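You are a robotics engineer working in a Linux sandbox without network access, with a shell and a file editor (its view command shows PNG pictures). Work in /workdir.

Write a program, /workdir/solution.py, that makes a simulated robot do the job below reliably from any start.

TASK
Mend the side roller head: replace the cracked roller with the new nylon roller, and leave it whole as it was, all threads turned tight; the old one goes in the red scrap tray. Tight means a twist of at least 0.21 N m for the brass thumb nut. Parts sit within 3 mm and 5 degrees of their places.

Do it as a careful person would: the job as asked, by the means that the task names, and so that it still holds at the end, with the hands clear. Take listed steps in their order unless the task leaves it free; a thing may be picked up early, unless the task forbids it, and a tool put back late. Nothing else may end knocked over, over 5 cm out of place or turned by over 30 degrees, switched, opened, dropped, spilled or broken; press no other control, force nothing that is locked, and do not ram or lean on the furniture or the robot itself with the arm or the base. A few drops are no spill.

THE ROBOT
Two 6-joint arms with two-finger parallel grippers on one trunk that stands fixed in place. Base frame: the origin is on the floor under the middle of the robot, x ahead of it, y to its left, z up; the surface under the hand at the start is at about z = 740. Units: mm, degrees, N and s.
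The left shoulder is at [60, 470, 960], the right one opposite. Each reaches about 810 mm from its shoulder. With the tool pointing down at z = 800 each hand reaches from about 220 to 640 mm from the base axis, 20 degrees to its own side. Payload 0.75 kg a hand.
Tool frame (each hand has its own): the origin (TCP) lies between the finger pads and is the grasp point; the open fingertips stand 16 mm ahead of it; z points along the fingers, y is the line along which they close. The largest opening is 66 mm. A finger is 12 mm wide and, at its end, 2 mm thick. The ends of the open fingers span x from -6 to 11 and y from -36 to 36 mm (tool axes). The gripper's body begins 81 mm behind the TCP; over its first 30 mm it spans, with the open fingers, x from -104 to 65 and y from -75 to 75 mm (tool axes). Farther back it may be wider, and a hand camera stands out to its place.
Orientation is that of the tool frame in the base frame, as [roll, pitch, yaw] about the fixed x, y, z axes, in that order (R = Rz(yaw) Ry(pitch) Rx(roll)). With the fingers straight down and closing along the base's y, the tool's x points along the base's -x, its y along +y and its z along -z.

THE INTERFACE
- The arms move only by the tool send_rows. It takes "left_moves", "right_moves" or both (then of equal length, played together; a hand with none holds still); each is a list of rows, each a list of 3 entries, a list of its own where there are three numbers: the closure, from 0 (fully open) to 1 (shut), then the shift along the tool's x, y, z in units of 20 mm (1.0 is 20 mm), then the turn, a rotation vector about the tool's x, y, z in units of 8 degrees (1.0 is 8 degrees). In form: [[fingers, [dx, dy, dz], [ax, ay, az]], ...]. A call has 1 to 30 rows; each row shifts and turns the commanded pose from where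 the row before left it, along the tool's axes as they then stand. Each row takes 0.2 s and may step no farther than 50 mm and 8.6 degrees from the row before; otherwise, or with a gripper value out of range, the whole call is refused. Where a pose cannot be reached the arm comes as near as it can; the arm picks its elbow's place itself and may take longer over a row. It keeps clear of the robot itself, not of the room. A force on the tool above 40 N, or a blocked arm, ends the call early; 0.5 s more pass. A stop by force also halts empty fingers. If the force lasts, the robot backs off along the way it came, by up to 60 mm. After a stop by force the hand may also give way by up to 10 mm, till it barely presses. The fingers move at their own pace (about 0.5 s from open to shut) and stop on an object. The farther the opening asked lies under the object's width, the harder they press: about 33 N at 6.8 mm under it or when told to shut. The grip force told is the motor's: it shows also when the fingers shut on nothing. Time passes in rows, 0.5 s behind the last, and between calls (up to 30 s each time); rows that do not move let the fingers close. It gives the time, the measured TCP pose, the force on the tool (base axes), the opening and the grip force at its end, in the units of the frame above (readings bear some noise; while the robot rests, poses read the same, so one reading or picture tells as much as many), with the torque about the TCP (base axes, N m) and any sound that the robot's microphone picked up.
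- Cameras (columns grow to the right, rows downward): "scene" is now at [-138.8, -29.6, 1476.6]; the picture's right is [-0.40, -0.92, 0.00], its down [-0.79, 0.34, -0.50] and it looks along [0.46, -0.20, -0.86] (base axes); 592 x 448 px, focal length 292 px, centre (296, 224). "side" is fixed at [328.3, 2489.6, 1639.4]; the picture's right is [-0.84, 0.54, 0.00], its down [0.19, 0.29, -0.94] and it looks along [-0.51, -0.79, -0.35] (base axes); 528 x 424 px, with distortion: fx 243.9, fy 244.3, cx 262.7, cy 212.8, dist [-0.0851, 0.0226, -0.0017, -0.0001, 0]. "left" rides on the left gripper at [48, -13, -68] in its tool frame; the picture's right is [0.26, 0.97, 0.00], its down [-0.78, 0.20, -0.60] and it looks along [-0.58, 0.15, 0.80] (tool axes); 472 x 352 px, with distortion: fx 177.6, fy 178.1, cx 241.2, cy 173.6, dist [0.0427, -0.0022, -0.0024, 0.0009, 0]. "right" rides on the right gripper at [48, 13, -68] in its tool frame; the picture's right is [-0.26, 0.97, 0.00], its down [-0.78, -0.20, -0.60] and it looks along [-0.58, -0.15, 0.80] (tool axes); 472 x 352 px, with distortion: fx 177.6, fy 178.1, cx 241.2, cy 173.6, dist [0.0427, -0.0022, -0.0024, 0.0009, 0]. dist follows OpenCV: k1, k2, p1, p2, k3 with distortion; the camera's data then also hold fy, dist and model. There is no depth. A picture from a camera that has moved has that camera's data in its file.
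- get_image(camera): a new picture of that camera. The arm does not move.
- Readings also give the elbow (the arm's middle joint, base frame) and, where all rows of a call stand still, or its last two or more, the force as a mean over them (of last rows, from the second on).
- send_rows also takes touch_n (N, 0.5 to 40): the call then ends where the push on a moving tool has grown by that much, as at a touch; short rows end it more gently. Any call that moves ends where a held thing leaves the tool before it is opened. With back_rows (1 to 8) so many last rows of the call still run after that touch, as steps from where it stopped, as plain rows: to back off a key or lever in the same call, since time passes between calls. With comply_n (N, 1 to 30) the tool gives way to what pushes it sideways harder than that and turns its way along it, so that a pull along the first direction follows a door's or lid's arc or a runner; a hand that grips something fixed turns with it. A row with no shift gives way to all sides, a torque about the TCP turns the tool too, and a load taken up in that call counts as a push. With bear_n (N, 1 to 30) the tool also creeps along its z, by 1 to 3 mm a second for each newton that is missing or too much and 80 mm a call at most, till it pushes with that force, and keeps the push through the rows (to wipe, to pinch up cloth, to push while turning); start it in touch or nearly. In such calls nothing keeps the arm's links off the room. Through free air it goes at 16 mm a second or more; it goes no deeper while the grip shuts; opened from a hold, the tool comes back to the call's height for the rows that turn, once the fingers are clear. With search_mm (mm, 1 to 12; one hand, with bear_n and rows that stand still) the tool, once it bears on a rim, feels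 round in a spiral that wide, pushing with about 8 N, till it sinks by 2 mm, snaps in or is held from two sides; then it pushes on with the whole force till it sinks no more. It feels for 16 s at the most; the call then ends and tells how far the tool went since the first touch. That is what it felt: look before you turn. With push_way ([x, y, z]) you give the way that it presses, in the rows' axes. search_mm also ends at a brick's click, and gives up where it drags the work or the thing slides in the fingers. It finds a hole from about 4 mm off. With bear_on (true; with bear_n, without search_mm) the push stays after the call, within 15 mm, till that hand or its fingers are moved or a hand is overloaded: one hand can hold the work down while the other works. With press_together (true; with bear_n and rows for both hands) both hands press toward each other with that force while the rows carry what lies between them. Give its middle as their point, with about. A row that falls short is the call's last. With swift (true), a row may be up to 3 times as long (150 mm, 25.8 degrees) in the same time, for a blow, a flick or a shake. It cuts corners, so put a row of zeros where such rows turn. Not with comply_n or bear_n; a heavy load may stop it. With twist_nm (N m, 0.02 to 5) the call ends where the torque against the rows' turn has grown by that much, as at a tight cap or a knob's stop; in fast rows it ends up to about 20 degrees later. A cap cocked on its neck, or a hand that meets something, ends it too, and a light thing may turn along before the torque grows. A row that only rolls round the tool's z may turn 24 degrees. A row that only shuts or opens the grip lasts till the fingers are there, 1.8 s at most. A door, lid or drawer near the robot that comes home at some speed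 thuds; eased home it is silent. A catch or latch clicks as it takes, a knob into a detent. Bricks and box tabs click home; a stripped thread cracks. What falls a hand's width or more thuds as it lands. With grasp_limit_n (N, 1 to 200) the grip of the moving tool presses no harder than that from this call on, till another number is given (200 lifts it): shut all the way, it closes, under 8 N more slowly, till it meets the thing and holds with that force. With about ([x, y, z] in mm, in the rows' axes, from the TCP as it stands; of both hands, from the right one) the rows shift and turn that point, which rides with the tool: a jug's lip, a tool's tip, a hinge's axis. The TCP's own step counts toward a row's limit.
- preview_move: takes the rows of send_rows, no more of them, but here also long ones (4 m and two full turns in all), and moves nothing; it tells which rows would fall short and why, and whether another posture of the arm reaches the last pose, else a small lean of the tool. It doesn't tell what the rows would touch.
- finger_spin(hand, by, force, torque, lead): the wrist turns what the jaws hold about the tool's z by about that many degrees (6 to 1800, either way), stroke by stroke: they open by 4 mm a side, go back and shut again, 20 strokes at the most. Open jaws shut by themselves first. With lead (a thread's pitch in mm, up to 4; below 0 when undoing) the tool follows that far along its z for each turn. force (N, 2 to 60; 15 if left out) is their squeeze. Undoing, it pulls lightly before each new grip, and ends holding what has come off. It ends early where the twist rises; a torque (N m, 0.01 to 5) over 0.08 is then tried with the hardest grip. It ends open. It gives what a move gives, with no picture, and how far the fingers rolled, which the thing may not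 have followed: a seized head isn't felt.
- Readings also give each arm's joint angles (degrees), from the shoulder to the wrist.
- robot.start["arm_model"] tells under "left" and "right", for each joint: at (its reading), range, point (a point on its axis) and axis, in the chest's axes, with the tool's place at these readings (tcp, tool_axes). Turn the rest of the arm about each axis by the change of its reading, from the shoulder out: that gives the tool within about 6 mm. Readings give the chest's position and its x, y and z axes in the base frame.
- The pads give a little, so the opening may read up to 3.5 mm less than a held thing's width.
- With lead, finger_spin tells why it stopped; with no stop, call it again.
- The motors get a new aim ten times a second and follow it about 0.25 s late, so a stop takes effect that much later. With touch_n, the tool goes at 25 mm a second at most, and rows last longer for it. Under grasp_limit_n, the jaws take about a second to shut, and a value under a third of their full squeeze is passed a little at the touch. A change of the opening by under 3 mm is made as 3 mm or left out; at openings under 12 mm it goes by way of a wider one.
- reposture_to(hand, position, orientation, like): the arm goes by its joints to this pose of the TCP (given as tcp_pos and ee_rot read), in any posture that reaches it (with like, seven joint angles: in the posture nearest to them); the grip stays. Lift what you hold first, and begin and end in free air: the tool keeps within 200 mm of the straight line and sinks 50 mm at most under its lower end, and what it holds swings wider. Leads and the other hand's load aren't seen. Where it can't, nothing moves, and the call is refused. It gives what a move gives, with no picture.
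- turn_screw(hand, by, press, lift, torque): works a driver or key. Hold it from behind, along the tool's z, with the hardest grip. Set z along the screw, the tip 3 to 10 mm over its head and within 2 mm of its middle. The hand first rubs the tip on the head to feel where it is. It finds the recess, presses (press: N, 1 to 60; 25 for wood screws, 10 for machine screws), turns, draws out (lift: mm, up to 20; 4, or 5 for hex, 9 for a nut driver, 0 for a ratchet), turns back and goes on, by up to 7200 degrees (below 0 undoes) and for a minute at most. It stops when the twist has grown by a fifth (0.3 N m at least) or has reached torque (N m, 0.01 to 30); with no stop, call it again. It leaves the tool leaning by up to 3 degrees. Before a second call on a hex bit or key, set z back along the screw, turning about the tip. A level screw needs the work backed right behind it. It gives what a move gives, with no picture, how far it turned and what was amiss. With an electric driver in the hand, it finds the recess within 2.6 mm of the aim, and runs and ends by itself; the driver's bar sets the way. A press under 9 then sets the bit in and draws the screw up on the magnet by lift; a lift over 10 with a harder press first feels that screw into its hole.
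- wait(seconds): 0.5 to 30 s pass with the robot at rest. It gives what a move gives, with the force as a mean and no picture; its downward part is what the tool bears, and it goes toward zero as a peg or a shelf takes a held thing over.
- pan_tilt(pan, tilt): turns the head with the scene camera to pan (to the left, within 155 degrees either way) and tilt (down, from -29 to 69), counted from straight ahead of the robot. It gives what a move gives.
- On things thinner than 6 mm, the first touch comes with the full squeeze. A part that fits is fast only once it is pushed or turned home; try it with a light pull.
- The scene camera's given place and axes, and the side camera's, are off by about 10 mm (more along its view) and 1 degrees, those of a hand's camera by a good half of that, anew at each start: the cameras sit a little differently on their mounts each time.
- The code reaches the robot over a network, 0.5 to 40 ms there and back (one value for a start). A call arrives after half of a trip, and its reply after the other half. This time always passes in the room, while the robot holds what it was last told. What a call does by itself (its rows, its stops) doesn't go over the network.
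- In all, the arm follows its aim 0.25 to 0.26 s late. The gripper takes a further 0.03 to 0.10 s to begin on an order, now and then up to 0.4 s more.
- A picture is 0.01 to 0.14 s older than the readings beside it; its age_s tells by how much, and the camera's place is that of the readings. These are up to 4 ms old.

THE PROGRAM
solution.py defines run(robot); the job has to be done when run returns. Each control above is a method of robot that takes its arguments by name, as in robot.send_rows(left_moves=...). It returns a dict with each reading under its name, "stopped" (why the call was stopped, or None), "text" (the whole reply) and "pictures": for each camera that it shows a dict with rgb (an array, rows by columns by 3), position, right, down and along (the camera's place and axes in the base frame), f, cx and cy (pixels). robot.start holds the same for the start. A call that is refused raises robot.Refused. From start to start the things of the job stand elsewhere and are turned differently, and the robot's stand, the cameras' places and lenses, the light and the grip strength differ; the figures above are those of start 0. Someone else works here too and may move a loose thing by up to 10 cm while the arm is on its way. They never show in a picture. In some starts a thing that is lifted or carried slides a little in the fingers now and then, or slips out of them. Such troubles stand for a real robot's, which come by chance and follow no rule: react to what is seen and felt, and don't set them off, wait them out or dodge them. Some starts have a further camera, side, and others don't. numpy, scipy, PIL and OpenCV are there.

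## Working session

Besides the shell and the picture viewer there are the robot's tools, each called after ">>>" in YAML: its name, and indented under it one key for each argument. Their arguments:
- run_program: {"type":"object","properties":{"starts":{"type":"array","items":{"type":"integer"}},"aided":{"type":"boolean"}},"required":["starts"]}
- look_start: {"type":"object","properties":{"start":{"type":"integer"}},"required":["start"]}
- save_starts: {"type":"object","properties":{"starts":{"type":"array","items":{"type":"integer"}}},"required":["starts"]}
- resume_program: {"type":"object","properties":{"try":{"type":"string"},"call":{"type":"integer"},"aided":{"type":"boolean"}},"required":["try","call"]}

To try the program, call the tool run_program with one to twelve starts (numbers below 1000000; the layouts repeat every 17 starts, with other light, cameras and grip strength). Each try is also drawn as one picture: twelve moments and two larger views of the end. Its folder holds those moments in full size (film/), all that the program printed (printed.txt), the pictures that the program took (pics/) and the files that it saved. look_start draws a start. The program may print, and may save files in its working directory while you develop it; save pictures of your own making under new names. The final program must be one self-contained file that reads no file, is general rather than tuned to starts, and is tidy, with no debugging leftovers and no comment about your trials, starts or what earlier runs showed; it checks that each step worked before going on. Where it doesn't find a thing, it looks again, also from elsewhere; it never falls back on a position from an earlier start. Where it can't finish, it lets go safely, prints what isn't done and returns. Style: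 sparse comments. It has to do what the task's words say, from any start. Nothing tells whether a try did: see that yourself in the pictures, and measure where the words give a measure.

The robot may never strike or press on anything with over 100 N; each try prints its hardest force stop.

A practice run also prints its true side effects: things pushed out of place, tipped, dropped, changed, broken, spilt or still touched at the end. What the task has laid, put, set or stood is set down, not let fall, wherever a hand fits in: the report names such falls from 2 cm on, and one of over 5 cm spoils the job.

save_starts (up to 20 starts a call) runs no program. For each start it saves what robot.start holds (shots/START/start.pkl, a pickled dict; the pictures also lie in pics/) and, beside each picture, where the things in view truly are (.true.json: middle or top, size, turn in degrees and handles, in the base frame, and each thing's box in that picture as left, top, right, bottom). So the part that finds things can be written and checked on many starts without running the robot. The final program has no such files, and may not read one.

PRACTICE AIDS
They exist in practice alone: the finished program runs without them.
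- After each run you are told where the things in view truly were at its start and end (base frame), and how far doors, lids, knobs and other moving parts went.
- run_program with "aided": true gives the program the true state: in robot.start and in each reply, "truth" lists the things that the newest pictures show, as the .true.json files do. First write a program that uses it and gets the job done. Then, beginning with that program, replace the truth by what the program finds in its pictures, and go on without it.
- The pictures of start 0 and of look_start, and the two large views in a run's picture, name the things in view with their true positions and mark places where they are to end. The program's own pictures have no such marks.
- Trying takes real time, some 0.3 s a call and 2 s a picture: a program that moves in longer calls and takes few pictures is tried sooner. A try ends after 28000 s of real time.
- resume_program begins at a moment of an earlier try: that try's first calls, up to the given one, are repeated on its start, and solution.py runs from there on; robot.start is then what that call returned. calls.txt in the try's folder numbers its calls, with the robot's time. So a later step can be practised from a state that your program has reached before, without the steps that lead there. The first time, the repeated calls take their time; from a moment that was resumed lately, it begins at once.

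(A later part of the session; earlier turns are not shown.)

```bash
cd /workdir; ls; wc -l src/*.py dev/*; cat mk.sh; cat src/a_geo.py
```

```text
dev
mk.sh
pics
runs
shots
solution.py
src
start0
tmp
   207 src/a_geo.py
   236 src/b_see.py
   225 src/c_arm.py
   711 src/d_job.py
    45 dev/base0.py
    31 dev/common.py
    40 dev/e1.py
    23 dev/e2.py
    29 dev/e3.py
    26 dev/e4.py
    21 dev/e5.py
    21 dev/e6.py
    26 dev/e7.py
    25 dev/e8.py
     5 dev/ed.py
   170 dev/geo.py
    44 dev/harness.py
    25 dev/sheet.py
    22 dev/slips.py
     2 dev/st.sh
    13 dev/sum.py
     3 dev/t.sh
   105 dev/trace.py
    10 dev/vs.py
  2065 total
#!/bin/bash
# mk.sh "run prefixes to resume from" [until]
cd /workdir; cat src/*.py dev/harness.py dev/trace.py > solution.py
echo "FROM,STEP,CALL0,UNTIL='$1',0,0,${2:-12}" >> solution.py
python -m pyflakes solution.py 2>/dev/null | head; python -c "import ast;ast.parse(open('solution.py').read())"
"""Replace the cracked roller of the side roller head.

Units are mm and degrees. Places are kept in the head's frame: its origin lies on the bench under
the middle post, y runs along the row of posts, z points up. The arms read their own pose only
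roughly, so each one keeps a model of its errors and corrects it from its hand camera.
"""
from itertools import combinations

import cv2
import numpy as np
from scipy.ndimage import map_coordinates

UP = np.array([0., 0., 1.])
BENCH_Z = 740.


class Failed(Exception):
    """A step has not worked."""


# ---------------------------------------------------------------- geometry

def rot(v):
    return cv2.Rodrigues(np.radians(np.array(v, float)))[0]


def rotvec(R):
    s = np.array([R[2, 1] - R[1, 2], R[0, 2] - R[2, 0], R[1, 0] - R[0, 1]]) / 2
    angle = np.arctan2(np.linalg.norm(s), (np.trace(R) - 1) / 2)
    return np.degrees(angle * unit(s) if angle < 3.1 else cv2.Rodrigues(R)[0].ravel())


def frame(R=np.eye(3), p=(0, 0, 0)):
    T = np.eye(4)
    T[:3, :3], T[:3, 3] = R, p
    return T


def shift(x=0., y=0., z=0.):
    return frame(p=(x, y, z))


def yawed(angle):
    return frame(rot([0, 0, angle]))


def bearing(v):
    return np.degrees(np.arctan2(v[1], v[0]))


def apart(A, B):
    return np.hypot(*(A - B)[:2, 3])


def upright(T):
    return shift(*T[:3, 3]) @ yawed(bearing(T[:, 0]))


def inv(T):
    return frame(T[:3, :3].T, -T[:3, :3].T @ T[:3, 3])


def apply(T, points):
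    return np.asarray(points, float) @ T[:3, :3].T + T[:3, 3]


def unit(v):
    return v / np.maximum(np.linalg.norm(v, axis=-1, keepdims=True), 1e-12)


def twist(x):
    return frame(rot(x[3:]), x[:3])


def untwist(T):
    return np.r_[T[:3, 3], rotvec(T[:3, :3])]


def turn_about(point, v):
    R = rot(v)
    return frame(R, point - R @ point)


def gap(A, B):
    """Shift and turn from pose A to pose B, in the axes that both are given in."""
    return np.r_[B[:3, 3] - A[:3, 3], rotvec(B[:3, :3] @ A[:3, :3].T)]


def nudge(T, d):
    return frame(rot(d[3:]) @ T[:3, :3], T[:3, 3] + d[:3])


def from_axes(axes, p):
    U, _, V = np.linalg.svd(np.array(axes, float).T)
    return frame(U @ V, p)


def tilt(T):
    return np.degrees(np.arccos(np.clip(T[2, 2], -1, 1)))


def spread(*sigmas):
    return np.diag(np.square(np.array(sigmas, float)))


# ---------------------------------------------------------------- shapes

def circle(r, z):
    a = np.linspace(0, 2 * np.pi, int(np.clip(np.pi * r, 20, 72)), endpoint=False)
    return np.c_[r * np.cos(a), r * np.sin(a), z + 0 * a], np.c_[-np.sin(a), np.cos(a), 0 * a]


class Box:
    def __init__(self, lo, hi, holes=()):
        self.lo, self.hi, self.holes = np.array(lo, float), np.array(hi, float), holes

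    def outline(self, eye):
        """Points and tangents of the edges that face the eye."""
        points, tangents = [], []
        for x, r in self.holes:
            p, t = circle(r, self.hi[2])
            points.append(p + [x, 0, 0])
            tangents.append(t)
        for a in range(3):
            b, c = (a + 1) % 3, (a + 2) % 3
            n = max(1, int((self.hi[a] - self.lo[a]) / 3))
            for pb, sb in ((self.lo[b], -1), (self.hi[b], 1)):
                for pc, sc in ((self.lo[c], -1), (self.hi[c], 1)):
                    if (eye[b] - pb) * sb > 0 or (eye[c] - pc) * sc > 0:
                        p = np.empty((n, 3))
                        p[:, a] = self.lo[a] + (np.arange(n) + .5) / n * (self.hi[a] - self.lo[a])
                        p[:, b], p[:, c] = pb, pc
                        points.append(p)
                        tangents.append(np.tile(np.eye(3)[a], (n, 1)))
        return np.vstack(points), np.vstack(tangents)

    def hit(self, eye, rays, shrink):
        """Distance at which each ray enters the shape."""
        rays = np.where(abs(rays) < 1e-9, 1e-9, rays)
        a, b = (self.lo + shrink - eye) / rays, (self.hi - shrink - eye) / rays
        near, far = np.minimum(a, b).max(1), np.maximum(a, b).min(1)
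        return np.where((near < far) & (near > 0), near, np.inf)

    def distance(self, points):
        return np.linalg.norm(points - np.clip(points, self.lo, self.hi), axis=1)


class Lathe:
    """A turned shape: its profile of (r, z) from the foot up, and the circles that show as edges."""

    def __init__(self, profile, circles):
        self.profile, self.circles = np.array(profile, float), circles
        r, height = self.profile.max(0)
        self.lo, self.hi = np.array([-r, -r, 0]), np.array([r, r, height])
        self.bands = [(a, b) for a, b in zip(self.profile, self.profile[1:]) if b[1] > a[1]]

    def outline(self, eye):
        parts = [circle(r, z) for r, z in self.circles]
        for (a, b), (c, d) in zip(self.bands, self.bands[1:]):
            if np.allclose(b, c) and tuple(b) not in self.circles:
                p, t = circle(*b)
                out = unit(p * [1, 1, 0])
                faces = [((out * e[1] - UP * e[0]) * (eye - p)).sum(1) > 0 for e in (b - a, d - c)]
                parts.append((p[faces[0] != faces[1]], t[faces[0] != faces[1]]))
        far, way = np.hypot(eye[0], eye[1]), np.arctan2(eye[1], eye[0])
        for a, b in self.bands:
            e = unit(b - a)
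            cos = (e[1] * a[0] - e[0] * (a[1] - eye[2])) / (e[1] * far + 1e-9)
            if abs(cos) < 1:
                n = max(1, int(np.linalg.norm(b - a) / 2))
                r, z = (a + (np.arange(n)[:, None] + .5) / n * (b - a)).T
                for angle in (way + np.arccos(cos), way - np.arccos(cos)):
                    out = np.array([np.cos(angle), np.sin(angle), 0])
                    parts.append((r[:, None] * out + z[:, None] * UP, np.tile(e[0] * out + e[1] * UP, (n, 1))))
        return np.vstack([p for p, _ in parts]), np.vstack([t for _, t in parts])

    def hit(self, eye, rays, shrink):
        best = np.full(len(rays), np.inf)
        dz = np.where(abs(rays[:, 2]) < 1e-6, 1e-6, rays[:, 2])
        for a, b in self.bands:
            k = (b[0] - a[0]) / (b[1] - a[1])
            r = a[0] - shrink + k * (eye[2] - a[1])
            ends = [(z - eye[2]) / dz for z in (a[1] + shrink * (k == 0), b[1] - shrink * (k == 0))]
            t0, t1 = np.minimum(*ends), np.maximum(*ends)
            A = rays[:, 0] ** 2 + rays[:, 1] ** 2 - (k * dz) ** 2 + 1e-12
            B = rays[:, :2] @ eye[:2] - r * k * dz
            C = eye[:2] @ eye[:2] - r * r
            root = (-B - np.sqrt(np.maximum(B * B - A * C, 0))) / A
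            through_wall = np.where((B * B > A * C) & (root >= t0) & (root <= t1), root, np.inf)
            t = np.where(A * t0 * t0 + 2 * B * t0 + C < 0, t0, through_wall)
            best = np.minimum(best, np.where(t > 0, t, np.inf))
        return best

    def distance(self, points):
        out = np.hypot(points[:, 0], points[:, 1]) - self.hi[0]
        return np.hypot(np.maximum(out, 0), points[:, 2] - np.clip(points[:, 2], 0, self.hi[2]))


POSTS = {-85: 119, 0: 105, 85: 119}
BASE = Box((-42, -130, 0), (42, 130, 16))
BAR = Box((-110, -14, 0), (110, 14, 12), [(x, 4.6) for x in POSTS])
NUT = Lathe([(7, 0), (7, 5), (14.6, 5), (14.6, 16)], [(14.6, 5), (14.6, 16), (4.3, 16)])
STEEL = Lathe([(19.2, 0), (19.2, 16), (22.9, 16), (22.9, 28)], [(19.2, 0), (22.9, 16), (22.9, 28), (8, 28)])
NYLON = Lathe([(28, 0), (28, 12), (26.9, 15), (24.4, 20), (21.8, 25), (20.6, 30), (20, 35), (19.6, 40)],
              [(28, 0), (19.6, 40), (8, 40)])
AXLES = [(Lathe([(14, 16), (14, 24), (7.5, 24), (7.5, 91.5), (6, 93), (4, 93), (4, top - 1.6), (2.8, top - .4)],
                [(14, 24), (2.8, top - .4)]), shift(0, y)) for y, top in POSTS.items()]
```

```bash
cd /workdir; cat src/b_see.py
```

```text
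# ---------------------------------------------------------------- pictures

def finger_edges(width):
    """The straight edges of both fingers in the tool frame: [finger, edge, end, xyz]."""
    inner, outer = np.array([-1.65, -.07, 16]), np.array([8.05, 1.99, 16])
    a, b = np.array([-.372, .103, -1]), np.array([.197, .433, -1])
    edges = np.array([(inner + 45 * a, inner + 1.5 * a), ((-.2, -.06, 16), (6.6, 0, 16)),
                      (outer + 1.5 * b, outer + 22 * b)]) + [0, width / 2, 0]
    return np.array([edges * [1, -1, 1], edges])


class View:
    def __init__(self, picture, width):
        self.rgb, self.width = picture['rgb'], width
        self.read = from_axes([picture[k] for k in ('right', 'down', 'along')], picture['position'])
        self.focal = np.array([picture['f'], picture.get('fy', picture['f'])])
        self.centre = np.array([picture['cx'], picture['cy']])
        self.lens = np.array(picture.get('dist', np.zeros(5)), float)
        self.image = cv2.GaussianBlur(self.rgb.astype(np.float32), (0, 0), .7)
        soft = cv2.GaussianBlur(self.image, (0, 0), 1.2)
        self.gx, self.gy = cv2.Sobel(soft, -1, 1, 0) / 8, cv2.Sobel(soft, -1, 0, 1) / 8
        self.size = np.array(self.rgb.shape[1::-1])
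        self.hidden = np.zeros(self.rgb.shape[:2], bool)

    def distort(self, x):
        k1, k2, p1, p2, k3 = self.lens
        a, b = x[..., 0], x[..., 1]
        r2 = np.minimum(a * a + b * b, 6)
        g = 1 + r2 * (k1 + r2 * (k2 + r2 * k3))
        return np.stack([a * g + 2 * p1 * a * b + p2 * (r2 + 2 * a * a),
                         b * g + 2 * p2 * a * b + p1 * (r2 + 2 * b * b)], -1)

    def pixels(self, points):
        return self.distort(points[..., :2] / np.maximum(points[..., 2:], 1e-3)) * self.focal + self.centre

    def rays(self, uv):
        x = goal = (np.asarray(uv, float) - self.centre) / self.focal
        for _ in range(8):
            x = x + goal - self.distort(x)
        return unit(np.concatenate([x, np.ones_like(x[..., :1])], -1))

    def colours(self, uv):
        return np.stack([map_coordinates(self.image[..., c], [uv[..., 1], uv[..., 0]], order=1, mode='nearest')
                         for c in range(3)], -1)

    def index(self, uv):
        u = np.clip(np.round(uv), 0, self.size - 1).astype(int)
        return u[..., 1], u[..., 0]

    def inside(self, uv):
        return ((uv > 3) & (uv < self.size - 4)).all(-1)

    def shows(self, uv):
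        return self.inside(uv) & ~self.hidden[self.index(uv)]

    def hide_fingers(self, mount):
        mask = np.zeros(self.hidden.shape, np.uint8)
        t = np.linspace(0, 1, 20)[:, None]
        for side, ((a1, a0), _, (b0, b1)) in zip((-1, 1), finger_edges(self.width)):
            rim = np.vstack([b0 + (2.6 - 2.675 * t) * (b1 - b0), a0 + (1.735 * t - .035) * (a1 - a0)])
            uv = self.pixels(apply(inv(mount), rim))
            far = [uv[-1] + 3 * (uv[-1] - uv[-6]), [uv[0, 0] + side * 900, 1500], uv[0] + 8 * (uv[0] - uv[6])]
            cv2.fillPoly(mask, [np.clip(np.vstack([uv, far]), -5000, 5000).round().astype(np.int32)], 1)
        self.hidden = cv2.dilate(mask, np.ones((7, 7), np.uint8)) > 0

    def edges_near(self, uv, normals, reach):
        """Offset along each normal to the likeliest edge, and that edge's strength."""
        s = np.arange(-reach - 1.5, reach + 1.51, .5)
        line = self.colours(uv[:, None] + s[:, None] * normals[:, None])
        d, s = np.linalg.norm(line[:, 2:] - line[:, :-2], axis=2), s[2:-2]
        peaks = (d[:, 1:-1] >= d[:, :-2]) & (d[:, 1:-1] > d[:, 2:])
        score = np.where(peaks, np.sqrt(d[:, 1:-1]) * np.exp(-.5 * (s / reach) ** 2), 0)
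        i, j = np.arange(len(uv)), score.argmax(1)
        a, b, c = d[i, j], d[i, j + 1], d[i, j + 2]
        fine = .25 * np.clip((a - c) / np.minimum(a - 2 * b + c, -1e-6), -1, 1)
        return s[j] + fine, np.where(peaks.any(1), b, 0)

    def best_slide(self, uv, normals, reach):
        """The shift of an outline, in pixels, that lays it best on the picture's edges, and how well."""
        steps = np.arange(-reach, reach + 1, 2)
        slides = np.stack(np.meshgrid(steps, steps), -1).reshape(-1, 2)
        keep = slice(None, None, 1 + len(uv) // 150)
        at, nx, ny = self.index(uv[keep] + slides[:, None]), normals[keep, :1], normals[keep, 1:]
        gx, gy = self.gx[at], self.gy[at]
        across, along = np.linalg.norm(gx * nx + gy * ny, axis=2), np.linalg.norm(gx * ny - gy * nx, axis=2)
        score = (np.clip(across - along, 0, 5) * ~self.hidden[at]).mean(1)
        return slides[score.argmax()], score.max()

    def on_plane(self, T, uv, z):
        """Where the pixels' rays meet the height z of a frame whose pose in the camera is T."""
        eye, rays = inv(T)[:3, 3], self.rays(uv) @ T[:3, :3]
        return eye + rays * (z - eye[2]) / np.minimum(rays[..., 2:], -1e-3)

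    def blobs(self, test, least):
        """The pixels of each patch whose colour passes the test, largest first."""
        mask = test(*self.image.transpose(2, 0, 1) + 5) & ~self.hidden
        n, labels, stats, _ = cv2.connectedComponentsWithStats(mask.astype(np.uint8))
        large = sorted((i for i in range(1, n) if stats[i, 4] >= least), key=lambda i: -stats[i, 4])
        return [np.argwhere(labels == i)[:, ::-1] for i in large]


def silhouette(T, bodies):
    """Points and tangents, in the camera, of the edges that bodies (shape, pose) in frame T show."""
    placed = [(shape, T @ pose) for shape, pose in bodies]
    lines = [(shape.outline(inv(pose)[:3, 3]), pose) for shape, pose in placed]
    edges = np.vstack([np.c_[apply(pose, p), t @ pose[:3, :3].T] for (p, t), pose in lines])
    return edges[~covered(edges[:, :3], placed)]


def outline(view, T, bodies, covers=()):
    """The bodies' edge points that the picture shows, with their pixels and normals.

    Covers (shape, pose in the camera) only hide."""
    edges = silhouette(T, bodies)
    points = edges[:, :3]
    keep = (points[:, 2] > .45 * np.linalg.norm(points, axis=1)) & view.shows(view.pixels(points))
    points, tangents = np.hsplit(edges[keep & ~covered(points, covers)], 2)
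    uv = view.pixels(points)
    t = unit(view.pixels(points + .05 * tangents) - uv)
    return apply(inv(T), points), uv, np.c_[-t[:, 1], t[:, 0]]


def covered(points, placed):
    far, hidden = np.linalg.norm(points, axis=1), np.zeros(len(points), bool)
    for shape, pose in placed:
        hidden |= shape.hit(inv(pose)[:3, 3], unit(points) @ pose[:3, :3], .3) < far - .3
    return hidden


def slopes(view, T, points, normals):
    """How far each edge point moves along its normal for a unit twist of its frame."""
    uv = view.pixels(apply(T, points))
    return np.stack([((view.pixels(apply(T @ twist(d), points)) - uv) * normals).sum(1) * 100
                     for d in np.eye(6) / 100], 1)


class Fit:
    """A pose fitted to a picture's edges, from a guess T whose own twist has covariance cov."""

    def __init__(self, view, T, cov, bodies, covers=(), slide=0, reaches=(6, 4, 3, 2, 2)):
        self.x, self.T, self.cov, self.quality, self.count = np.zeros(6), T, cov, 0., 0
        self.uv = self.agrees = None
        prior = np.linalg.inv(cov)
        for reach in ((0,) if slide else ()) + reaches:
            points, uv, normals = outline(view, self.T, bodies, covers)
            if len(uv) < 25:
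                self.quality = 0.
                return
            if reach:
                offset, strength = view.edges_near(uv, normals, reach)
            else:
                offset, strength = normals @ view.best_slide(uv, normals, slide)[0], np.full(len(uv), 15.)
            J, step, scale = slopes(view, self.T, points, normals), np.zeros(6), reach or 6
            for n in range(8):
                miss = (offset - J @ step) / (scale / (4 if n > 1 else 2)) if reach else 0
                weight = np.clip(strength / 15, 0, 1) / (1 + miss ** 2) ** 2 / (scale / 2) ** 2
                info = J.T @ (J * weight[:, None]) + prior
                step = np.linalg.solve(info, J.T @ (weight * offset) - prior @ self.x)
            self.T = self.T @ twist(step)
            self.x = untwist(inv(T) @ self.T)
        self.cov, self.count = np.linalg.inv(info), len(uv)
        self.uv, self.agrees = uv, (abs(offset - J @ step) < .8) & (strength > 5)
        self.quality = self.agrees.mean()
        self.surprise = np.sqrt(self.x @ prior @ self.x)


def find_mount(views, given):
    """The camera's true pose in the tool frame, from the dark fingers at several openings."""
    t = np.linspace(0, 1, 25)[:, None, None, None]

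    def edge_points(view, mount):
        edges = finger_edges(view.width)
        points = edges[:, :, 0] + t * (edges[:, :, 1] - edges[:, :, 0])
        uv = view.pixels(apply(inv(mount), points))
        d = unit(uv[-1] - uv[0]) * [[[1]], [[-1]]]
        normals = np.broadcast_to(np.stack([-d[..., 1], d[..., 0]], -1), uv.shape)
        keep = view.inside(uv)
        keep[np.arange(25) % 4 > 0, :, 1] = False
        return points[keep], uv[keep], normals[keep]

    grid = np.mgrid[-12:12.1:1.2, -12:12.1:1.2, -18:22:2.5].reshape(3, -1).T
    score = 0
    for view in views:
        points, _, normals = edge_points(view, given)
        uv = view.pixels(apply(inv(given), points) - grid[:, None])
        light = np.log(view.image.mean(2) + 15)
        score += np.clip(light[view.index(uv + 3 * normals)] - light[view.index(uv - 3 * normals)], 0, .5).mean(1)
    mount = given @ frame(p=grid[score.argmax()])
    for reach in (6, 4, 3, 2, 2):
        J, offset, strength = [], [], []
        for view in views:
            points, uv, normals = edge_points(view, mount)
            o, s = view.edges_near(uv, normals, reach)
            at = uv + o[:, None] * normals
            outward = view.colours(at + 1.5 * normals).sum(1) > view.colours(at - 1.5 * normals).sum(1)
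            J.append(slopes(view, inv(mount), points, normals))
            offset.append(o)
            strength.append(s * outward)
        J, offset, strength, step = np.vstack(J), np.concatenate(offset), np.concatenate(strength), np.zeros(6)
        for _ in range(10):
            weight = np.clip(strength / 25, 0, 1) / (1 + ((offset - J @ step) / (reach / 4)) ** 2) ** 2
            step = np.linalg.solve(J.T @ (J * weight[:, None]) + .05 * np.eye(6), J.T @ (weight * offset))
        mount = inv(twist(step)) @ mount
    return twist([0, .15, 0, 0, -.25, .12]) @ mount, np.mean((abs(offset - J @ step) < .5) & (strength > 5))


def tint(view, uv):
    """The colour inside an outline over the colour around it."""
    middle = uv.mean(0)
    ring = uv + 7 * unit(uv - middle)
    hull = cv2.convexHull(uv.astype(np.float32))
    ring = ring[view.shows(ring) & [cv2.pointPolygonTest(hull, tuple(p), False) < 0 for p in ring]]
    if len(ring) < 3:
        return np.ones(3)
    return (np.median(view.colours(middle + .7 * (uv - middle)), 0) + 5) / (np.median(view.colours(ring), 0) + 5)


def sweep(view, T, body, nodes, covers, most=6):
    """The likeliest places of a body on the bench: its outline is slid over the picture around each node."""
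    found = []
    for node in nodes:
        middle = apply(T @ node, [0, 0, 10])
        if middle[2] < .5 * np.linalg.norm(middle) or not view.shows(view.pixels(middle)):
            continue
        _, uv, normals = outline(view, T @ node, [body], covers)
        if len(uv) >= 25:
            slide, score = view.best_slide(uv, normals, int(30 * view.focal[0] / middle[2]) + 1)
            place = view.on_plane(T, view.pixels(middle) + slide, 10)
            found.append((score, frame(node[:3, :3], place * [1, 1, 0])))
    best = []
    for _, place in sorted(found, key=lambda entry: -entry[0]):
        if len(best) < most and all(np.linalg.norm(gap(place, other)) > 6 for other in best):
            best.append(place)
    return best
```

```bash
cd /workdir; cat src/c_arm.py
```

```text
# ---------------------------------------------------------------- arms

JOINTS = [0, 1, 3, 4, 5, 6]
FRICTION = np.array([.08, .5, .2, .1, .1, .1])
OFFSETS = (1.2, 1.5, 2.5, 3, 3, 2)
WOBBLE = (.7, .7, .7, .2, .2, .15)
SPAN = 594.
STILL = np.zeros(6)


def pointing(lean):
    """The tool's turn in an upright frame: down, with its back leaning toward that frame's x."""
    return frame(rot([0, lean, 0]) @ rot([180, 0, 0]))


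class Arm:
    """One arm. Poses that go in and out are those of the true tool, in the head's frame."""

    def __init__(self, robot, side):
        self.robot, self.side = robot, side
        start, model = robot.start, robot.start['arm_model'][side]
        self.chest = from_axes(start['chest axes'], start['chest position'])
        self.axes = unit(np.array(model['axis'])[JOINTS])
        self.points, self.zero, self.limits = (np.array(model[k])[JOINTS] for k in ('point', 'at', 'range'))
        self.tool = from_axes(model['tool_axes'], model['tcp'])
        self.closure, self.lag = 0., np.zeros(6)
        self.load = self.held = None
        self.head, self.errors = shift(z=BENCH_Z), np.zeros(12)
        self.cov = spread(*OFFSETS, *WOBBLE, 1e-3, 1e-3, 3, .3, .3, 1e-3)
        self.note(start)
        self.seen_at = self.q
        self.given = self.mount = inv(self.kinematics(self.q)[0]) @ View(start['pictures'][side], 0).read

    def note(self, reply):
        self.reply, side = reply, self.side
        r, p, y = reply[side + '_ee_rot']
        read = frame(rot([0, 0, y]) @ rot([0, p, 0]) @ rot([r, 0, 0]), reply[side + '_tcp_pos'])
        self.q = self.solve(read, np.array(reply[side + '_joint angles'])[JOINTS])
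        self.width = reply[side + '_width']

    def kinematics(self, q):
        T, axes, points = self.chest, [], []
        for axis, point, angle in zip(self.axes, self.points, q - self.zero):
            axes.append(T[:3, :3] @ axis)
            points.append(apply(T, point))
            T = T @ turn_about(point, axis * angle)
        T, axes = T @ self.tool, np.array(axes)
        return T, np.vstack([np.radians(np.cross(axes, T[:3, 3] - points)).T, axes.T])

    def solve(self, goal, q):
        for _ in range(30):
            T, J = self.kinematics(q)
            d = gap(T, goal)
            if abs(d).max() < .005:
                break
            step = np.linalg.solve(J.T @ J + 1e-4 * np.eye(6), J.T @ d)
            q = q + step / max(1, abs(step).max() / 15)
        return q

    def pose(self, q=None, errors=None):
        errors = self.errors if errors is None else errors
        return inv(self.head) @ nudge(self.kinematics((self.q if q is None else q) + errors[:6])[0], errors[6:])

    def joints(self, pose, near):
        q = self.solve(nudge(self.head @ pose, -self.errors[6:]), near + self.errors[:6]) - self.errors[:6]
        inside = (q > self.limits[:, 0]).all() and (q < self.limits[:, 1]).all()
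        if not inside or abs(gap(self.pose(q), pose)).max() > .5:
            raise Failed(f'the {self.side} arm does not reach {pose[:3, 3].round()}')
        return q

    def shoulder(self):
        return apply(inv(self.head) @ self.chest, self.points[1])

    def stretch(self, pose):
        wrist = apply(inv(self.tool), self.points[4])
        return np.linalg.norm(apply(pose, wrist) - self.shoulder())

    def within_reach(self, pose):
        """The pose, drawn toward the shoulder as far as the arm's length demands."""
        while self.stretch(pose) > SPAN - 5:
            pose = shift(*3 * unit(self.shoulder() - pose[:3, 3])[:2]) @ pose
        return pose

    def facing(self, point):
        """An upright frame at the point whose x axis points to the shoulder."""
        return shift(*point) @ yawed(bearing(self.shoulder() - point))

    def vantage(self, point, distance, lean=20):
        return self.within_reach(self.facing(point) @ pointing(lean) @ shift(z=-distance))

    # ---- seeing

    def look(self):
        view = View(self.robot.get_image(camera=self.side)['pictures'][self.side], self.width)
        view.q = self.q = self.solve(view.read @ inv(self.given), self.q)
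        view.hide_fingers(self.mount)
        return view

    def camera(self, view, errors=None):
        return self.pose(view.q, errors) @ self.mount

    def expect(self, view):
        """Let the local part of the error model fade; give the head's pose in the camera and its slopes."""
        keep = np.exp(-np.linalg.norm((view.q - self.seen_at) / (12, 12, 20, 30, 30, 80)))
        fade = np.r_[np.ones(6), np.full(6, keep), np.ones(6)]
        self.errors, self.cov, self.seen_at = self.errors * fade[:12], self.cov * np.outer(fade, fade), view.q
        self.cov[6:12, 6:12] += spread(*WOBBLE) * (1 - keep ** 2 * .9)
        camera = self.camera(view)
        A = [untwist(camera @ inv(self.camera(view, self.errors + d))) * 100 for d in np.eye(12) / 100]
        return inv(camera), np.c_[np.array(A).T, np.eye(6)]

    def learn(self, x, cov, A):
        """Take in that the head shows twisted by x from where it was expected, with covariance cov."""
        S = A @ self.cov @ A.T
        gain = self.cov @ A.T @ np.linalg.inv(S)
        step = gain @ x
        self.errors, self.head = self.errors + step[:12], self.head @ twist(step[12:])
        self.cov = self.cov - gain @ (S - cov) @ gain.T

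    def anchor(self, view, T):
        """Take the head to stand where this picture has it, at pose T in the camera."""
        found = upright(self.camera(view) @ T)
        self.head = self.head @ shift(z=-found[2, 3]) @ found
        self.cov[12:, 12:] += spread(40, 40, 0, 0, 0, 10)
        expected, A = self.expect(view)
        self.learn(untwist(inv(expected) @ T), spread(2, 2, 3, .7, .7, .5), A)

    # ---- moving

    def rows(self, rows, **options):
        """Send rows of (shift, turn) in the tool's axes. True if the move was stopped early."""
        moves = [[self.closure, (np.array(d[:3]) / 20).tolist(), (np.array(d[3:]) / 8).tolist()] for d in rows]
        for i in range(0, len(moves), 30):
            self.note(self.robot.send_rows(**{self.side + '_moves': moves[i:i + 30]}, **options))
            stopped = self.reply['stopped'] or any(key.startswith('stopped in') for key in self.reply)
            if stopped:
                self.lag = np.zeros(6)
            if self.load and not self.holds(self.load):
                raise Failed(f'the {self.load.name} has slipped out of the fingers')
            if stopped:
                return True
        return False

    def steps(self, aims):
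        """The rows that lead from the first set of joint angles through the others."""
        poses, rows = [self.kinematics(q)[0] for q in aims], []
        for before, after in zip(poses, poses[1:]):
            d = untwist(inv(before) @ after)
            n = int(max(np.linalg.norm(d[:3]) / 49, np.linalg.norm(d[3:]) / 8.5)) + 1
            rows += [np.r_[d[:3] @ rot(d[3:] * i / n), d[3:]] / n for i in range(n)]
        return rows

    def follow(self, poses, lead=5, origin=None, first=(), **options):
        """Run through the poses, one a row, leading each joint by its friction. True if stopped early.

        With an origin the rows count from there and take no notice of the readings."""
        q, lag = self.q if origin is None else self.joints(origin, self.q), self.lag
        aims = [q + lag]
        for pose in poses:
            before, q = q, self.joints(pose, q)
            lag = np.clip(lag + (q - before) * lead, -FRICTION, FRICTION)
            aims.append(q + lag)
        if self.rows(list(first) + self.steps(aims), **options):
            return True
        behind = aims[-1] - self.q
        behind[1] += (behind[2] - lag[2]) / 2
        stuck = (abs(aims[-1] - aims[0]) < 3 * FRICTION) & (origin is None)
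        self.lag = np.where(stuck, np.clip(behind, -FRICTION, FRICTION), lag)
        return False

    def go(self, *goals, step=25., **options):
        poses = [self.pose()]
        for goal in goals:
            start, d = poses[-1], gap(poses[-1], goal)
            n = int(max(np.linalg.norm(d[:3]) / step, np.linalg.norm(d[3:]) / 7)) + 1
            poses += [nudge(start, d * (i + 1) / n) for i in range(n)]
        return self.follow(poses[1:], **options)

    def tip(self):
        return self.held if self.load else shift(z=16)

    def fine_rates(self, q):
        """Elbow and wrist rates for a unit shift of the tip along x, y and z and a unit turn about the vertical."""
        here = self.pose(q) @ self.tip()
        J = np.array([gap(here, self.pose(q + d) @ self.tip()) * 100 for d in np.eye(6)[2:] / 100]).T
        return np.vstack([np.zeros((2, 4)), np.linalg.inv(J[[0, 1, 2, 5]])])

    def above(self, goal, height):
        """The pose from which a glide ends at the goal with the tool as it should stand."""
        q = self.joints(goal, self.q)
        for _ in range(4):
            q = q + self.fine_rates(q)[:, 2] * height / 4
        return self.pose(q)

    def miss(self, goal):
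        return gap(self.pose() @ self.tip(), goal @ self.tip())[[0, 1, 2, 5]]

    def trim(self, way):
        """Shift the tip a little along x, y and z and turn it about the vertical. True if stopped early.

        Waist and shoulder stick the most, so they keep still: the elbow lowers the hand, the wrist aims it."""
        step = self.fine_rates(self.q) @ way
        return self.rows(self.steps([self.q + self.lag + step * share for share in (0, .4, 1)]))

    def glide(self, goal, short=0.):
        """Come down to the goal, or to so much above it. False if something is in the way."""
        for _ in range(16):
            x, y, z, yaw = self.miss(goal)
            if (-z < short + 1.2 or self.trim([.7 * x, .7 * y, np.clip(z + short, -5, -2), .7 * yaw])
                    or self.reply[self.side + '_ft_force'][2] > 14):
                break
        return -self.miss(goal)[2] < short + 3

    def grip(self, width):
        self.closure = float(np.clip(1 - width / 66, 0, 1))
        self.rows([STILL] * 2)
        return self.width

    def holds(self, part):
        return abs(self.width - part.width) < 6

    def twist_felt(self):
        return -self.kinematics(self.q)[0][:3, 2] @ self.reply[self.side + '_moment']
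```

```bash
cd /workdir; sed -n 1,370p src/d_job.py
```

```text
# ---------------------------------------------------------------- parts

PITCH = 1.25
THREAD_TOP = 112.
TIGHT, FIRM = .29, .38
OVER_HEAD = 134.
HEAD = Box((-28, -113, 0), (28, 113, 121))
FOOT = Box((-42, -150, 0), (42, 150, 16))
TRAY = Box((-62, -72, 0), (62, 72, 30))
PLATFORM = Box((-300, -700, 0), (163, 700, 160))


def brass(r, g, b):
    return (r > 1.9 * b) & (g > 1.45 * b) & (g > .58 * r) & (r > 1.1 * g)


def red(r, g, b):
    return (r > 1.9 * g) & (r > 1.9 * b) & (g < 1.4 * b)


def golden(c):
    return c[0] > 1.6 * c[2]


def yellowed(c):
    return c[0] > 1.2 * c[2]


def grey(c):
    return c[0] < 1.4 * c[2]


def white(c):
    return c.min() > 1.1


def gripper(width):
    """Points on the hull of the fingers, the gripper's body and the camera, in the tool frame."""
    fingers = [(x, side * min(width / 2 + 2 + .43 * back, 75), 16 - back) for back in range(0, 100, 12)
               for side in (-1, 1) for x in (-2 - .37 * back, 3, 8 + .2 * back)]
    body = [(x, y, -81) for x in np.linspace(-104, 65, 8) for y in np.linspace(-75, 75, 7)]
    return np.array(fingers + body + [(x, y, -55) for x in (35, 65) for y in (-35, 0, 35)])


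class Part:
    """A part: how it is gripped, how its colour compares with the bench's, its seat and where it is now."""

    def __init__(self, name, shape, tips, width, looks, seat, rim):
        self.name, self.shape, self.tips, self.width, self.looks = name, shape, tips, width, looks
        self.seat, self.rim, self.pose, self.on_head = seat, rim, seat, True
        self.opening = min(width + 20, 66)

    def grasp(self, lean):
        return shift(z=self.tips + 6) @ pointing(lean) @ shift(z=-10)

    def hull(self):
        x, y, z = self.shape.hi
        if self.shape is BAR:
            return np.array([(a, b, z / 2) for a in np.linspace(-x, x, 12) for b in (-y, y)])
        return circle(x, z / 2)[0][::3]


def thumb_nut(name, y):
    return Part(name, NUT, 4, 29, golden, shift(0, y, 105), POSTS[y])


def tie_bar():
    return Part('tie bar', BAR, 4, 28, grey, shift(z=93) @ yawed(-90), max(POSTS.values()))


def steel_roller(y):
    return Part('steel roller', STEEL, 8, 45.5, grey, shift(0, y, 64), POSTS[y])


def nylon_roller(y):
    return Part('nylon roller', NYLON, 27, 42, white, shift(0, y, 24), POSTS[y])


# ---------------------------------------------------------------- the job

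class Job:
    def __init__(self, robot):
        self.robot = robot
        self.arms = self.left, self.right = Arm(robot, 'left'), Arm(robot, 'right')
        self.nuts = [thumb_nut('right thumb nut', min(POSTS)), thumb_nut('left thumb nut', max(POSTS))]
        self.bar = tie_bar()
        self.steels, self.nylons = [steel_roller(y) for y in POSTS], [nylon_roller(y) for y in POSTS]
        self.parts = self.nylons + self.steels + [self.bar] + self.nuts
        self.tray = self.active = None

    # ---- seeing

    def head_bodies(self, but=None):
        return [(BASE, shift())] + AXLES + [(p.shape, p.pose) for p in self.parts if p.on_head and p is not but]

    def covers(self, arm, T=None, but=None):
        """What hides things in the picture: the held part and, given its pose T, the head."""
        held = [(arm.load.shape, inv(arm.mount) @ arm.held)] if arm.load else []
        return held + [(shape, T @ pose) for shape, pose in (self.head_bodies(but) if T is not None else [])]

    def observe(self, arm):
        """Take a picture; measure the held part and correct the arm's model from what shows of the head."""
        view = arm.look()
        if arm.load:
            self.measure_load(arm, view)
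        T, A = arm.expect(view)
        for slide in (0, 14):
            fit = Fit(view, T, A @ arm.cov @ A.T, self.head_bodies(), self.covers(arm), slide)
            view.anchored = fit.quality > .6 and fit.count > (120 if slide else 60) and fit.surprise < 7
            if view.anchored:
                arm.learn(fit.x, fit.cov, A)
                break
        view.T = inv(arm.camera(view))
        return view

    def measure_load(self, arm, view):
        yaw = .5 if arm.load.shape is BAR else .01
        for slide, cov in ((0, spread(1.5, 1, 1.5, 2, 4, yaw)), (24, spread(5, 1, 5, 2, 10, yaw))):
            fit = Fit(view, inv(arm.mount) @ arm.held, cov, [(arm.load.shape, shift())], slide=slide)
            if fit.quality > .55:
                arm.held = arm.mount @ fit.T
                return

    def calibrate(self, arm):
        """Measure where the hand camera really sits."""
        for aim in ((380, 250), (330, 330), (420, 200)):
            self.travel(arm, arm.vantage([aim[0], aim[1] * np.sign(arm.shoulder()[1]), 0], 260, 10))
            views = []
            for width in (18, 66):
                arm.grip(width)
                views.append(arm.look())
            arm.mount, quality = find_mount(views, arm.given)
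            if quality > .8:
                return
        raise Failed(f'the {arm.side} camera does not make out its fingers')

    def find_head(self, arm, aims):
        """Look for two brass nuts at the right distance with the head's outline under them."""
        for aim in aims:
            self.travel(arm, arm.vantage([*aim, 60], 280, 28))
            view = arm.look()
            T, eye = inv(arm.camera(view)), arm.camera(view)[:3, 3]
            nuts = [view.on_plane(T, blob.mean(0), 118) for blob in view.blobs(brass, 25)[:8]]
            for p, q in combinations(nuts, 2):
                row = (q - p) * np.sign(q[1] - p[1])
                if not 130 < np.linalg.norm(row) < 220:
                    continue
                middle = eye + ((p + q) / 2 - eye) * 170 / np.linalg.norm(row)
                fit = Fit(view, T @ shift(*middle) @ yawed(bearing(row) - 90), spread(5, 5, 8, 3, 3, 3),
                          [(shape, shift(z=-118) @ pose) for shape, pose in self.head_bodies()],
                          reaches=(8, 6, 4, 3, 2, 2))
                if fit.quality > .55:
                    arm.anchor(view, fit.T @ shift(z=-118))
                    self.travel(arm, arm.vantage([0, 0, 60], 200, 25))
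                    view = self.observe(arm)
                    if view.anchored:
                        return view
                    raise Failed(f'the {arm.side} camera has lost sight of the head')
        raise Failed('the roller head is not to be seen')

    def find_cracked(self, view):
        """The post whose nylon roller has yellowed."""
        yellow = []
        for roller in self.nylons:
            uv = outline(view, view.T @ roller.seat, [(NYLON, shift())], self.covers(self.right, view.T, roller))[1]
            r, g, b = np.median(view.colours((uv + uv.mean(0)) / 2), 0) if len(uv) > 10 else np.ones(3)
            yellow.append((r + g) / (2 * b))
        if max(yellow) < 1.2 * np.median(yellow):
            raise Failed('none of the rollers looks cracked')
        return int(np.argmax(yellow))

    def find_tray(self, arm):
        aims = [(0, -230), (0, -380), (-130, -300), (0, 230), (-180, 0)]
        aims = aims if self.tray is None else [self.tray[:2, 3]] + aims
        for _ in range(8):
            self.travel(arm, arm.vantage([*aims.pop(0), 0], 230, 20))
            view = self.observe(arm)
            for blob in view.blobs(red, 400)[:2]:
                middle, sides, angle = cv2.minAreaRect(view.on_plane(view.T, blob, 22)[:, :2].astype(np.float32))
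                if 105 < min(sides) < 150 and 125 < max(sides) < 175:
                    self.tray = shift(*middle) @ yawed(angle + 90 * (sides[0] > sides[1]))
                    return
                if 50 < min(sides) and max(sides) < 200 and np.hypot(*middle) < 500:
                    aims.insert(0, np.array(middle) + 25 * unit(middle - arm.shoulder()[:2]))
            if not aims:
                break
        raise Failed('the scrap tray is not to be seen')

    def colours_around(self, arm, view, place):
        points = apply(view.T @ place, np.vstack([circle(r, 0)[0] for r in (15, 30, 45)]))
        uv = view.pixels(points)
        return view.colours(uv[view.shows(uv) & ~covered(points, self.covers(arm))]) + 5

    def fit_part(self, arm, view, part, place, slide=0, scatter=5):
        """The part's pose near that place, and how well it shows there; None where it does not."""
        cov = spread(scatter, scatter, 3, 1, 1, 4 if part.shape is BAR else .01)
        bodies = [(part.shape, shift())]
        fit = Fit(view, view.T @ place, cov, bodies, self.covers(arm, view.T, part), slide)
        if fit.quality < .5:
            return None, 0
        pose = inv(view.T) @ fit.T
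        whole = len(silhouette(fit.T, bodies))
        others = [p for p in self.parts if p is not part and p.shape is part.shape]
        if fit.count < .4 * whole or not part.looks(tint(view, fit.uv)) or any(apart(p.pose, pose) < 20 for p in others):
            return None, 0
        return pose, fit.quality

    def spot(self, arm, view, part, radius):
        """Search this picture for the loose part, up to the radius from its last place."""
        last = upright(part.pose) @ shift(z=-part.pose[2, 3])
        pose, quality = self.fit_part(arm, view, part, last, 10)
        if quality < .68 and radius:
            grid = range(-radius, radius + 1, 50)
            yaws = range(-90, 90, 10) if part.shape is BAR else [0]
            nodes = [shift(x, y) @ last @ yawed(yaw) for x in grid for y in grid for yaw in yaws]
            places = sweep(view, view.T, (part.shape, shift()), nodes, self.covers(arm, view.T))
            fits = [self.fit_part(arm, view, part, place) for place in places]
            pose, quality = max(fits + [(pose, quality)], key=lambda entry: entry[1])
        found = quality >= .68 or quality >= .6 and apart(pose, last) < 12
        if found:
            part.pose = upright(pose)
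        return found

    def locate(self, arm, part):
        """Look for a loose part at its last place, then all around."""
        x, y = part.pose[:2, 3]
        for dx, dy, distance in ((0, 0, 150), (0, 0, 270), (0, 130, 270), (0, -130, 270), (130, 0, 270), (-100, 0, 270)):
            self.travel(arm, arm.vantage([x + dx, y + dy, 10], distance, 12))
            if self.spot(arm, self.observe(arm), part, 250):
                return
        raise Failed(f'the {part.name} is not to be seen')

    def find_new(self, part):
        aims = [(self.left, -70, 200), (self.left, 80, 230), (self.left, -130, 40), (self.left, -60, 380),
                (self.right, -120, -100), (self.right, 100, 0), (self.right, -100, -300)]
        for arm, x, y in aims:
            self.travel(arm, arm.vantage([x, y, 0], 290, 15))
            part.pose = shift(x, y)
            if self.spot(arm, self.observe(arm), part, 300):
                return
        raise Failed('the new nylon roller is not to be seen')

    def height_on_post(self, arm, view, part):
        """How far above its seat the part shows on its post; None if it does not show there."""
        cov = spread(.7, .7, 3, 1, 1, .5 if part.shape is BAR else .01)
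        fits = [Fit(view, view.T @ shift(z=z) @ part.seat, cov, [(part.shape, shift())], self.covers(arm, view.T, part))
                for z in np.arange(0, part.rim - part.seat[2, 3], 6)]
        fit = max(fits, key=lambda fit: fit.quality)
        pose = inv(view.T) @ fit.T
        return pose[2, 3] - part.seat[2, 3] if fit.quality > .55 and apart(pose, part.seat) < 3 else None

    def check_post(self, arm, part):
        """Look whether the part is on its post. True if it sits right down on its seat."""
        for distance, lean in ((110, 35), (150, 45)):
            self.travel(arm, arm.vantage(part.seat[:3, 3] * [1, 1, 0] + 100 * UP, distance, lean))
            height = self.height_on_post(arm, self.observe(arm), part)
            if height is not None:
                part.pose, part.on_head = shift(z=height * (height > 2.5)) @ part.seat, True
                return height <= 2.5
        part.on_head = False
        return False

    # ---- planning

    def room(self, arm, points, but):
        """The least distance from the points to the things on the bench."""
        things = [(HEAD, shift()), (FOOT, shift()), (PLATFORM, inv(arm.head) @ shift(z=BENCH_Z))]
        things += [(p.shape, p.pose) for p in self.parts if p is not but and not p.on_head]
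        things += [] if self.tray is None else [(TRAY, self.tray)]
        return min(shape.distance(apply(inv(pose), points)).min() for shape, pose in things)

    def turned(self, arm, part, pose):
        return pose if part.shape is BAR else arm.facing(pose[:3, 3])

    def lean_for(self, arm, part, pose, height):
        """The least lean with which the arm holds the part at that height over the pose."""
        above = shift(z=height - pose[2, 3]) @ pose
        return next((lean for lean in range(46) if arm.stretch(above @ part.grasp(lean)) <= SPAN), 90)

    def nearer(self, part, pose):
        return min(self.arms, key=lambda arm: arm.stretch(self.turned(arm, part, pose) @ part.grasp(0)))

    def ease(self, arm, part, grasp):
        """The room that the open hand has at a grasp on the bench; none if the arm is ill placed for it."""
        if not 265 < arm.stretch(shift(z=40) @ grasp) <= SPAN:
            return 0
        return self.room(arm, apply(grasp, gripper(part.opening)), part)

    def plan_pick(self, arm, part, least):
        """A grasp on the loose part, and whether it will do for carrying it or only for pulling it clear."""
        pose = self.turned(arm, part, part.pose)
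        yaws = (0,) if part.shape is BAR else range(-150, 151, 25)
        choices = sorted((lean + abs(yaw) / 5, yaw, lean) for yaw in yaws for lean in range(least, least + 17, 2))
        for margin in (12, 6):
            for _, yaw, lean in choices:
                if self.ease(arm, part, pose @ yawed(yaw) @ part.grasp(lean)) > margin:
                    return pose @ yawed(yaw), part.grasp(lean), True
        spots = [shift(x) for x in range(-90, 91, 30)] if part.shape is BAR else [yawed(yaw) for yaw in yaws]
        grasp = max((spot @ part.grasp(lean) for spot in spots for lean in range(-10, 41, 5)),
                    key=lambda grasp: min(self.ease(arm, part, pose @ grasp), 20) - tilt(grasp @ pointing(0)) / 20)
        if self.ease(arm, part, pose @ grasp) < 1:
            raise Failed(f'the {part.name} lies where the {arm.side} hand cannot take it')
        return pose, grasp, False

    def free_places(self, arm, part, users):
        """Places on the bench for the held part that all users reach. The far right is kept for the bar."""
        yaws, first = ((0,), -300) if part.shape is BAR else ((0, 25, -25, 50, -50), -120)
        near = shift(-110, first if arm is self.right else 200)
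        grid = [(shift(x, y), yaw) for x in range(-215, -79, 15) for y in range(first, 301, 20) for yaw in yaws]
        for spot, yaw in sorted(grid, key=lambda entry: apart(entry[0], near) + abs(entry[1]) / 3):
            place = self.turned(arm, part, spot @ yawed(bearing(part.seat[:, 0]))) @ yawed(yaw)
            if (self.ease(arm, part, shift(z=20) @ place @ inv(arm.held)) and self.ease(arm, part, place @ inv(arm.held)) > 18
                    and self.room(arm, apply(place, part.hull()), part) > 45
                    and all(self.lean_for(user, part, self.turned(user, part, place), 100) <= 5 for user in users)):
                yield place

    # ---- moving

    def park(self, arm):
        side = np.sign(arm.shoulder()[1])
        self.travel(arm, arm.facing(apply(inv(arm.head), [260, 350 * side, BENCH_Z + 260])) @ pointing(0))
        self.active = None

    def travel(self, arm, goal):
        """Go up, over everything that stands on the bench, and down to the goal."""
        if self.active not in (None, arm):
            self.park(self.active)
        self.active = arm
        low = [[0, 0, 20]] if not arm.load else apply(arm.held, arm.load.hull() * [1, 1, 0])
        path = []
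        for pose in (arm.pose(), goal):
            rise = OVER_HEAD - apply(pose, low)[:, 2].min()
            if rise > 0 and apart(arm.pose(), goal) > 25:
                path.append(arm.within_reach(shift(z=rise) @ pose))
        if arm.go(*path, goal):
            raise Failed(f'the {arm.side} arm has met something on its way')

    def clasp(self, arm, part, pose):
        """Shut the fingers on the part. False if they do not hold it."""
        arm.grip(0)
        if not arm.holds(part):
            arm.grip(part.opening)
            return False
        arm.load, arm.held = part, inv(arm.pose()) @ pose
        part.on_head = False
        return True

    def let_go(self, arm, pose, on_head=False):
        part, arm.load = arm.load, None
        part.pose, part.on_head = pose, on_head
        arm.grip(part.opening)

    def rise(self, arm, height):
        arm.go(arm.within_reach(shift(z=height) @ arm.pose()), step=12)

    def reach_for(self, arm, part, grasp):
        """Bring the open fingers down around a part on the head."""
        over = max(part.rim, part.pose[2, 3] + part.shape.hi[2]) - apply(grasp, [0, 0, 16])[2]
        self.travel(arm, arm.within_reach(shift(z=over + 50) @ grasp))
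        arm.grip(part.opening)
        self.observe(arm)
        arm.go(shift(z=max(over + 12, 24)) @ grasp, step=12)
        if not self.observe(arm).anchored:
            raise Failed(f'the {arm.side} camera has lost sight of the head')
        arm.go(arm.above(grasp, 20), step=8, lead=1)
        if not arm.glide(grasp):
            raise Failed(f'something is in the way of the {part.name}')
```

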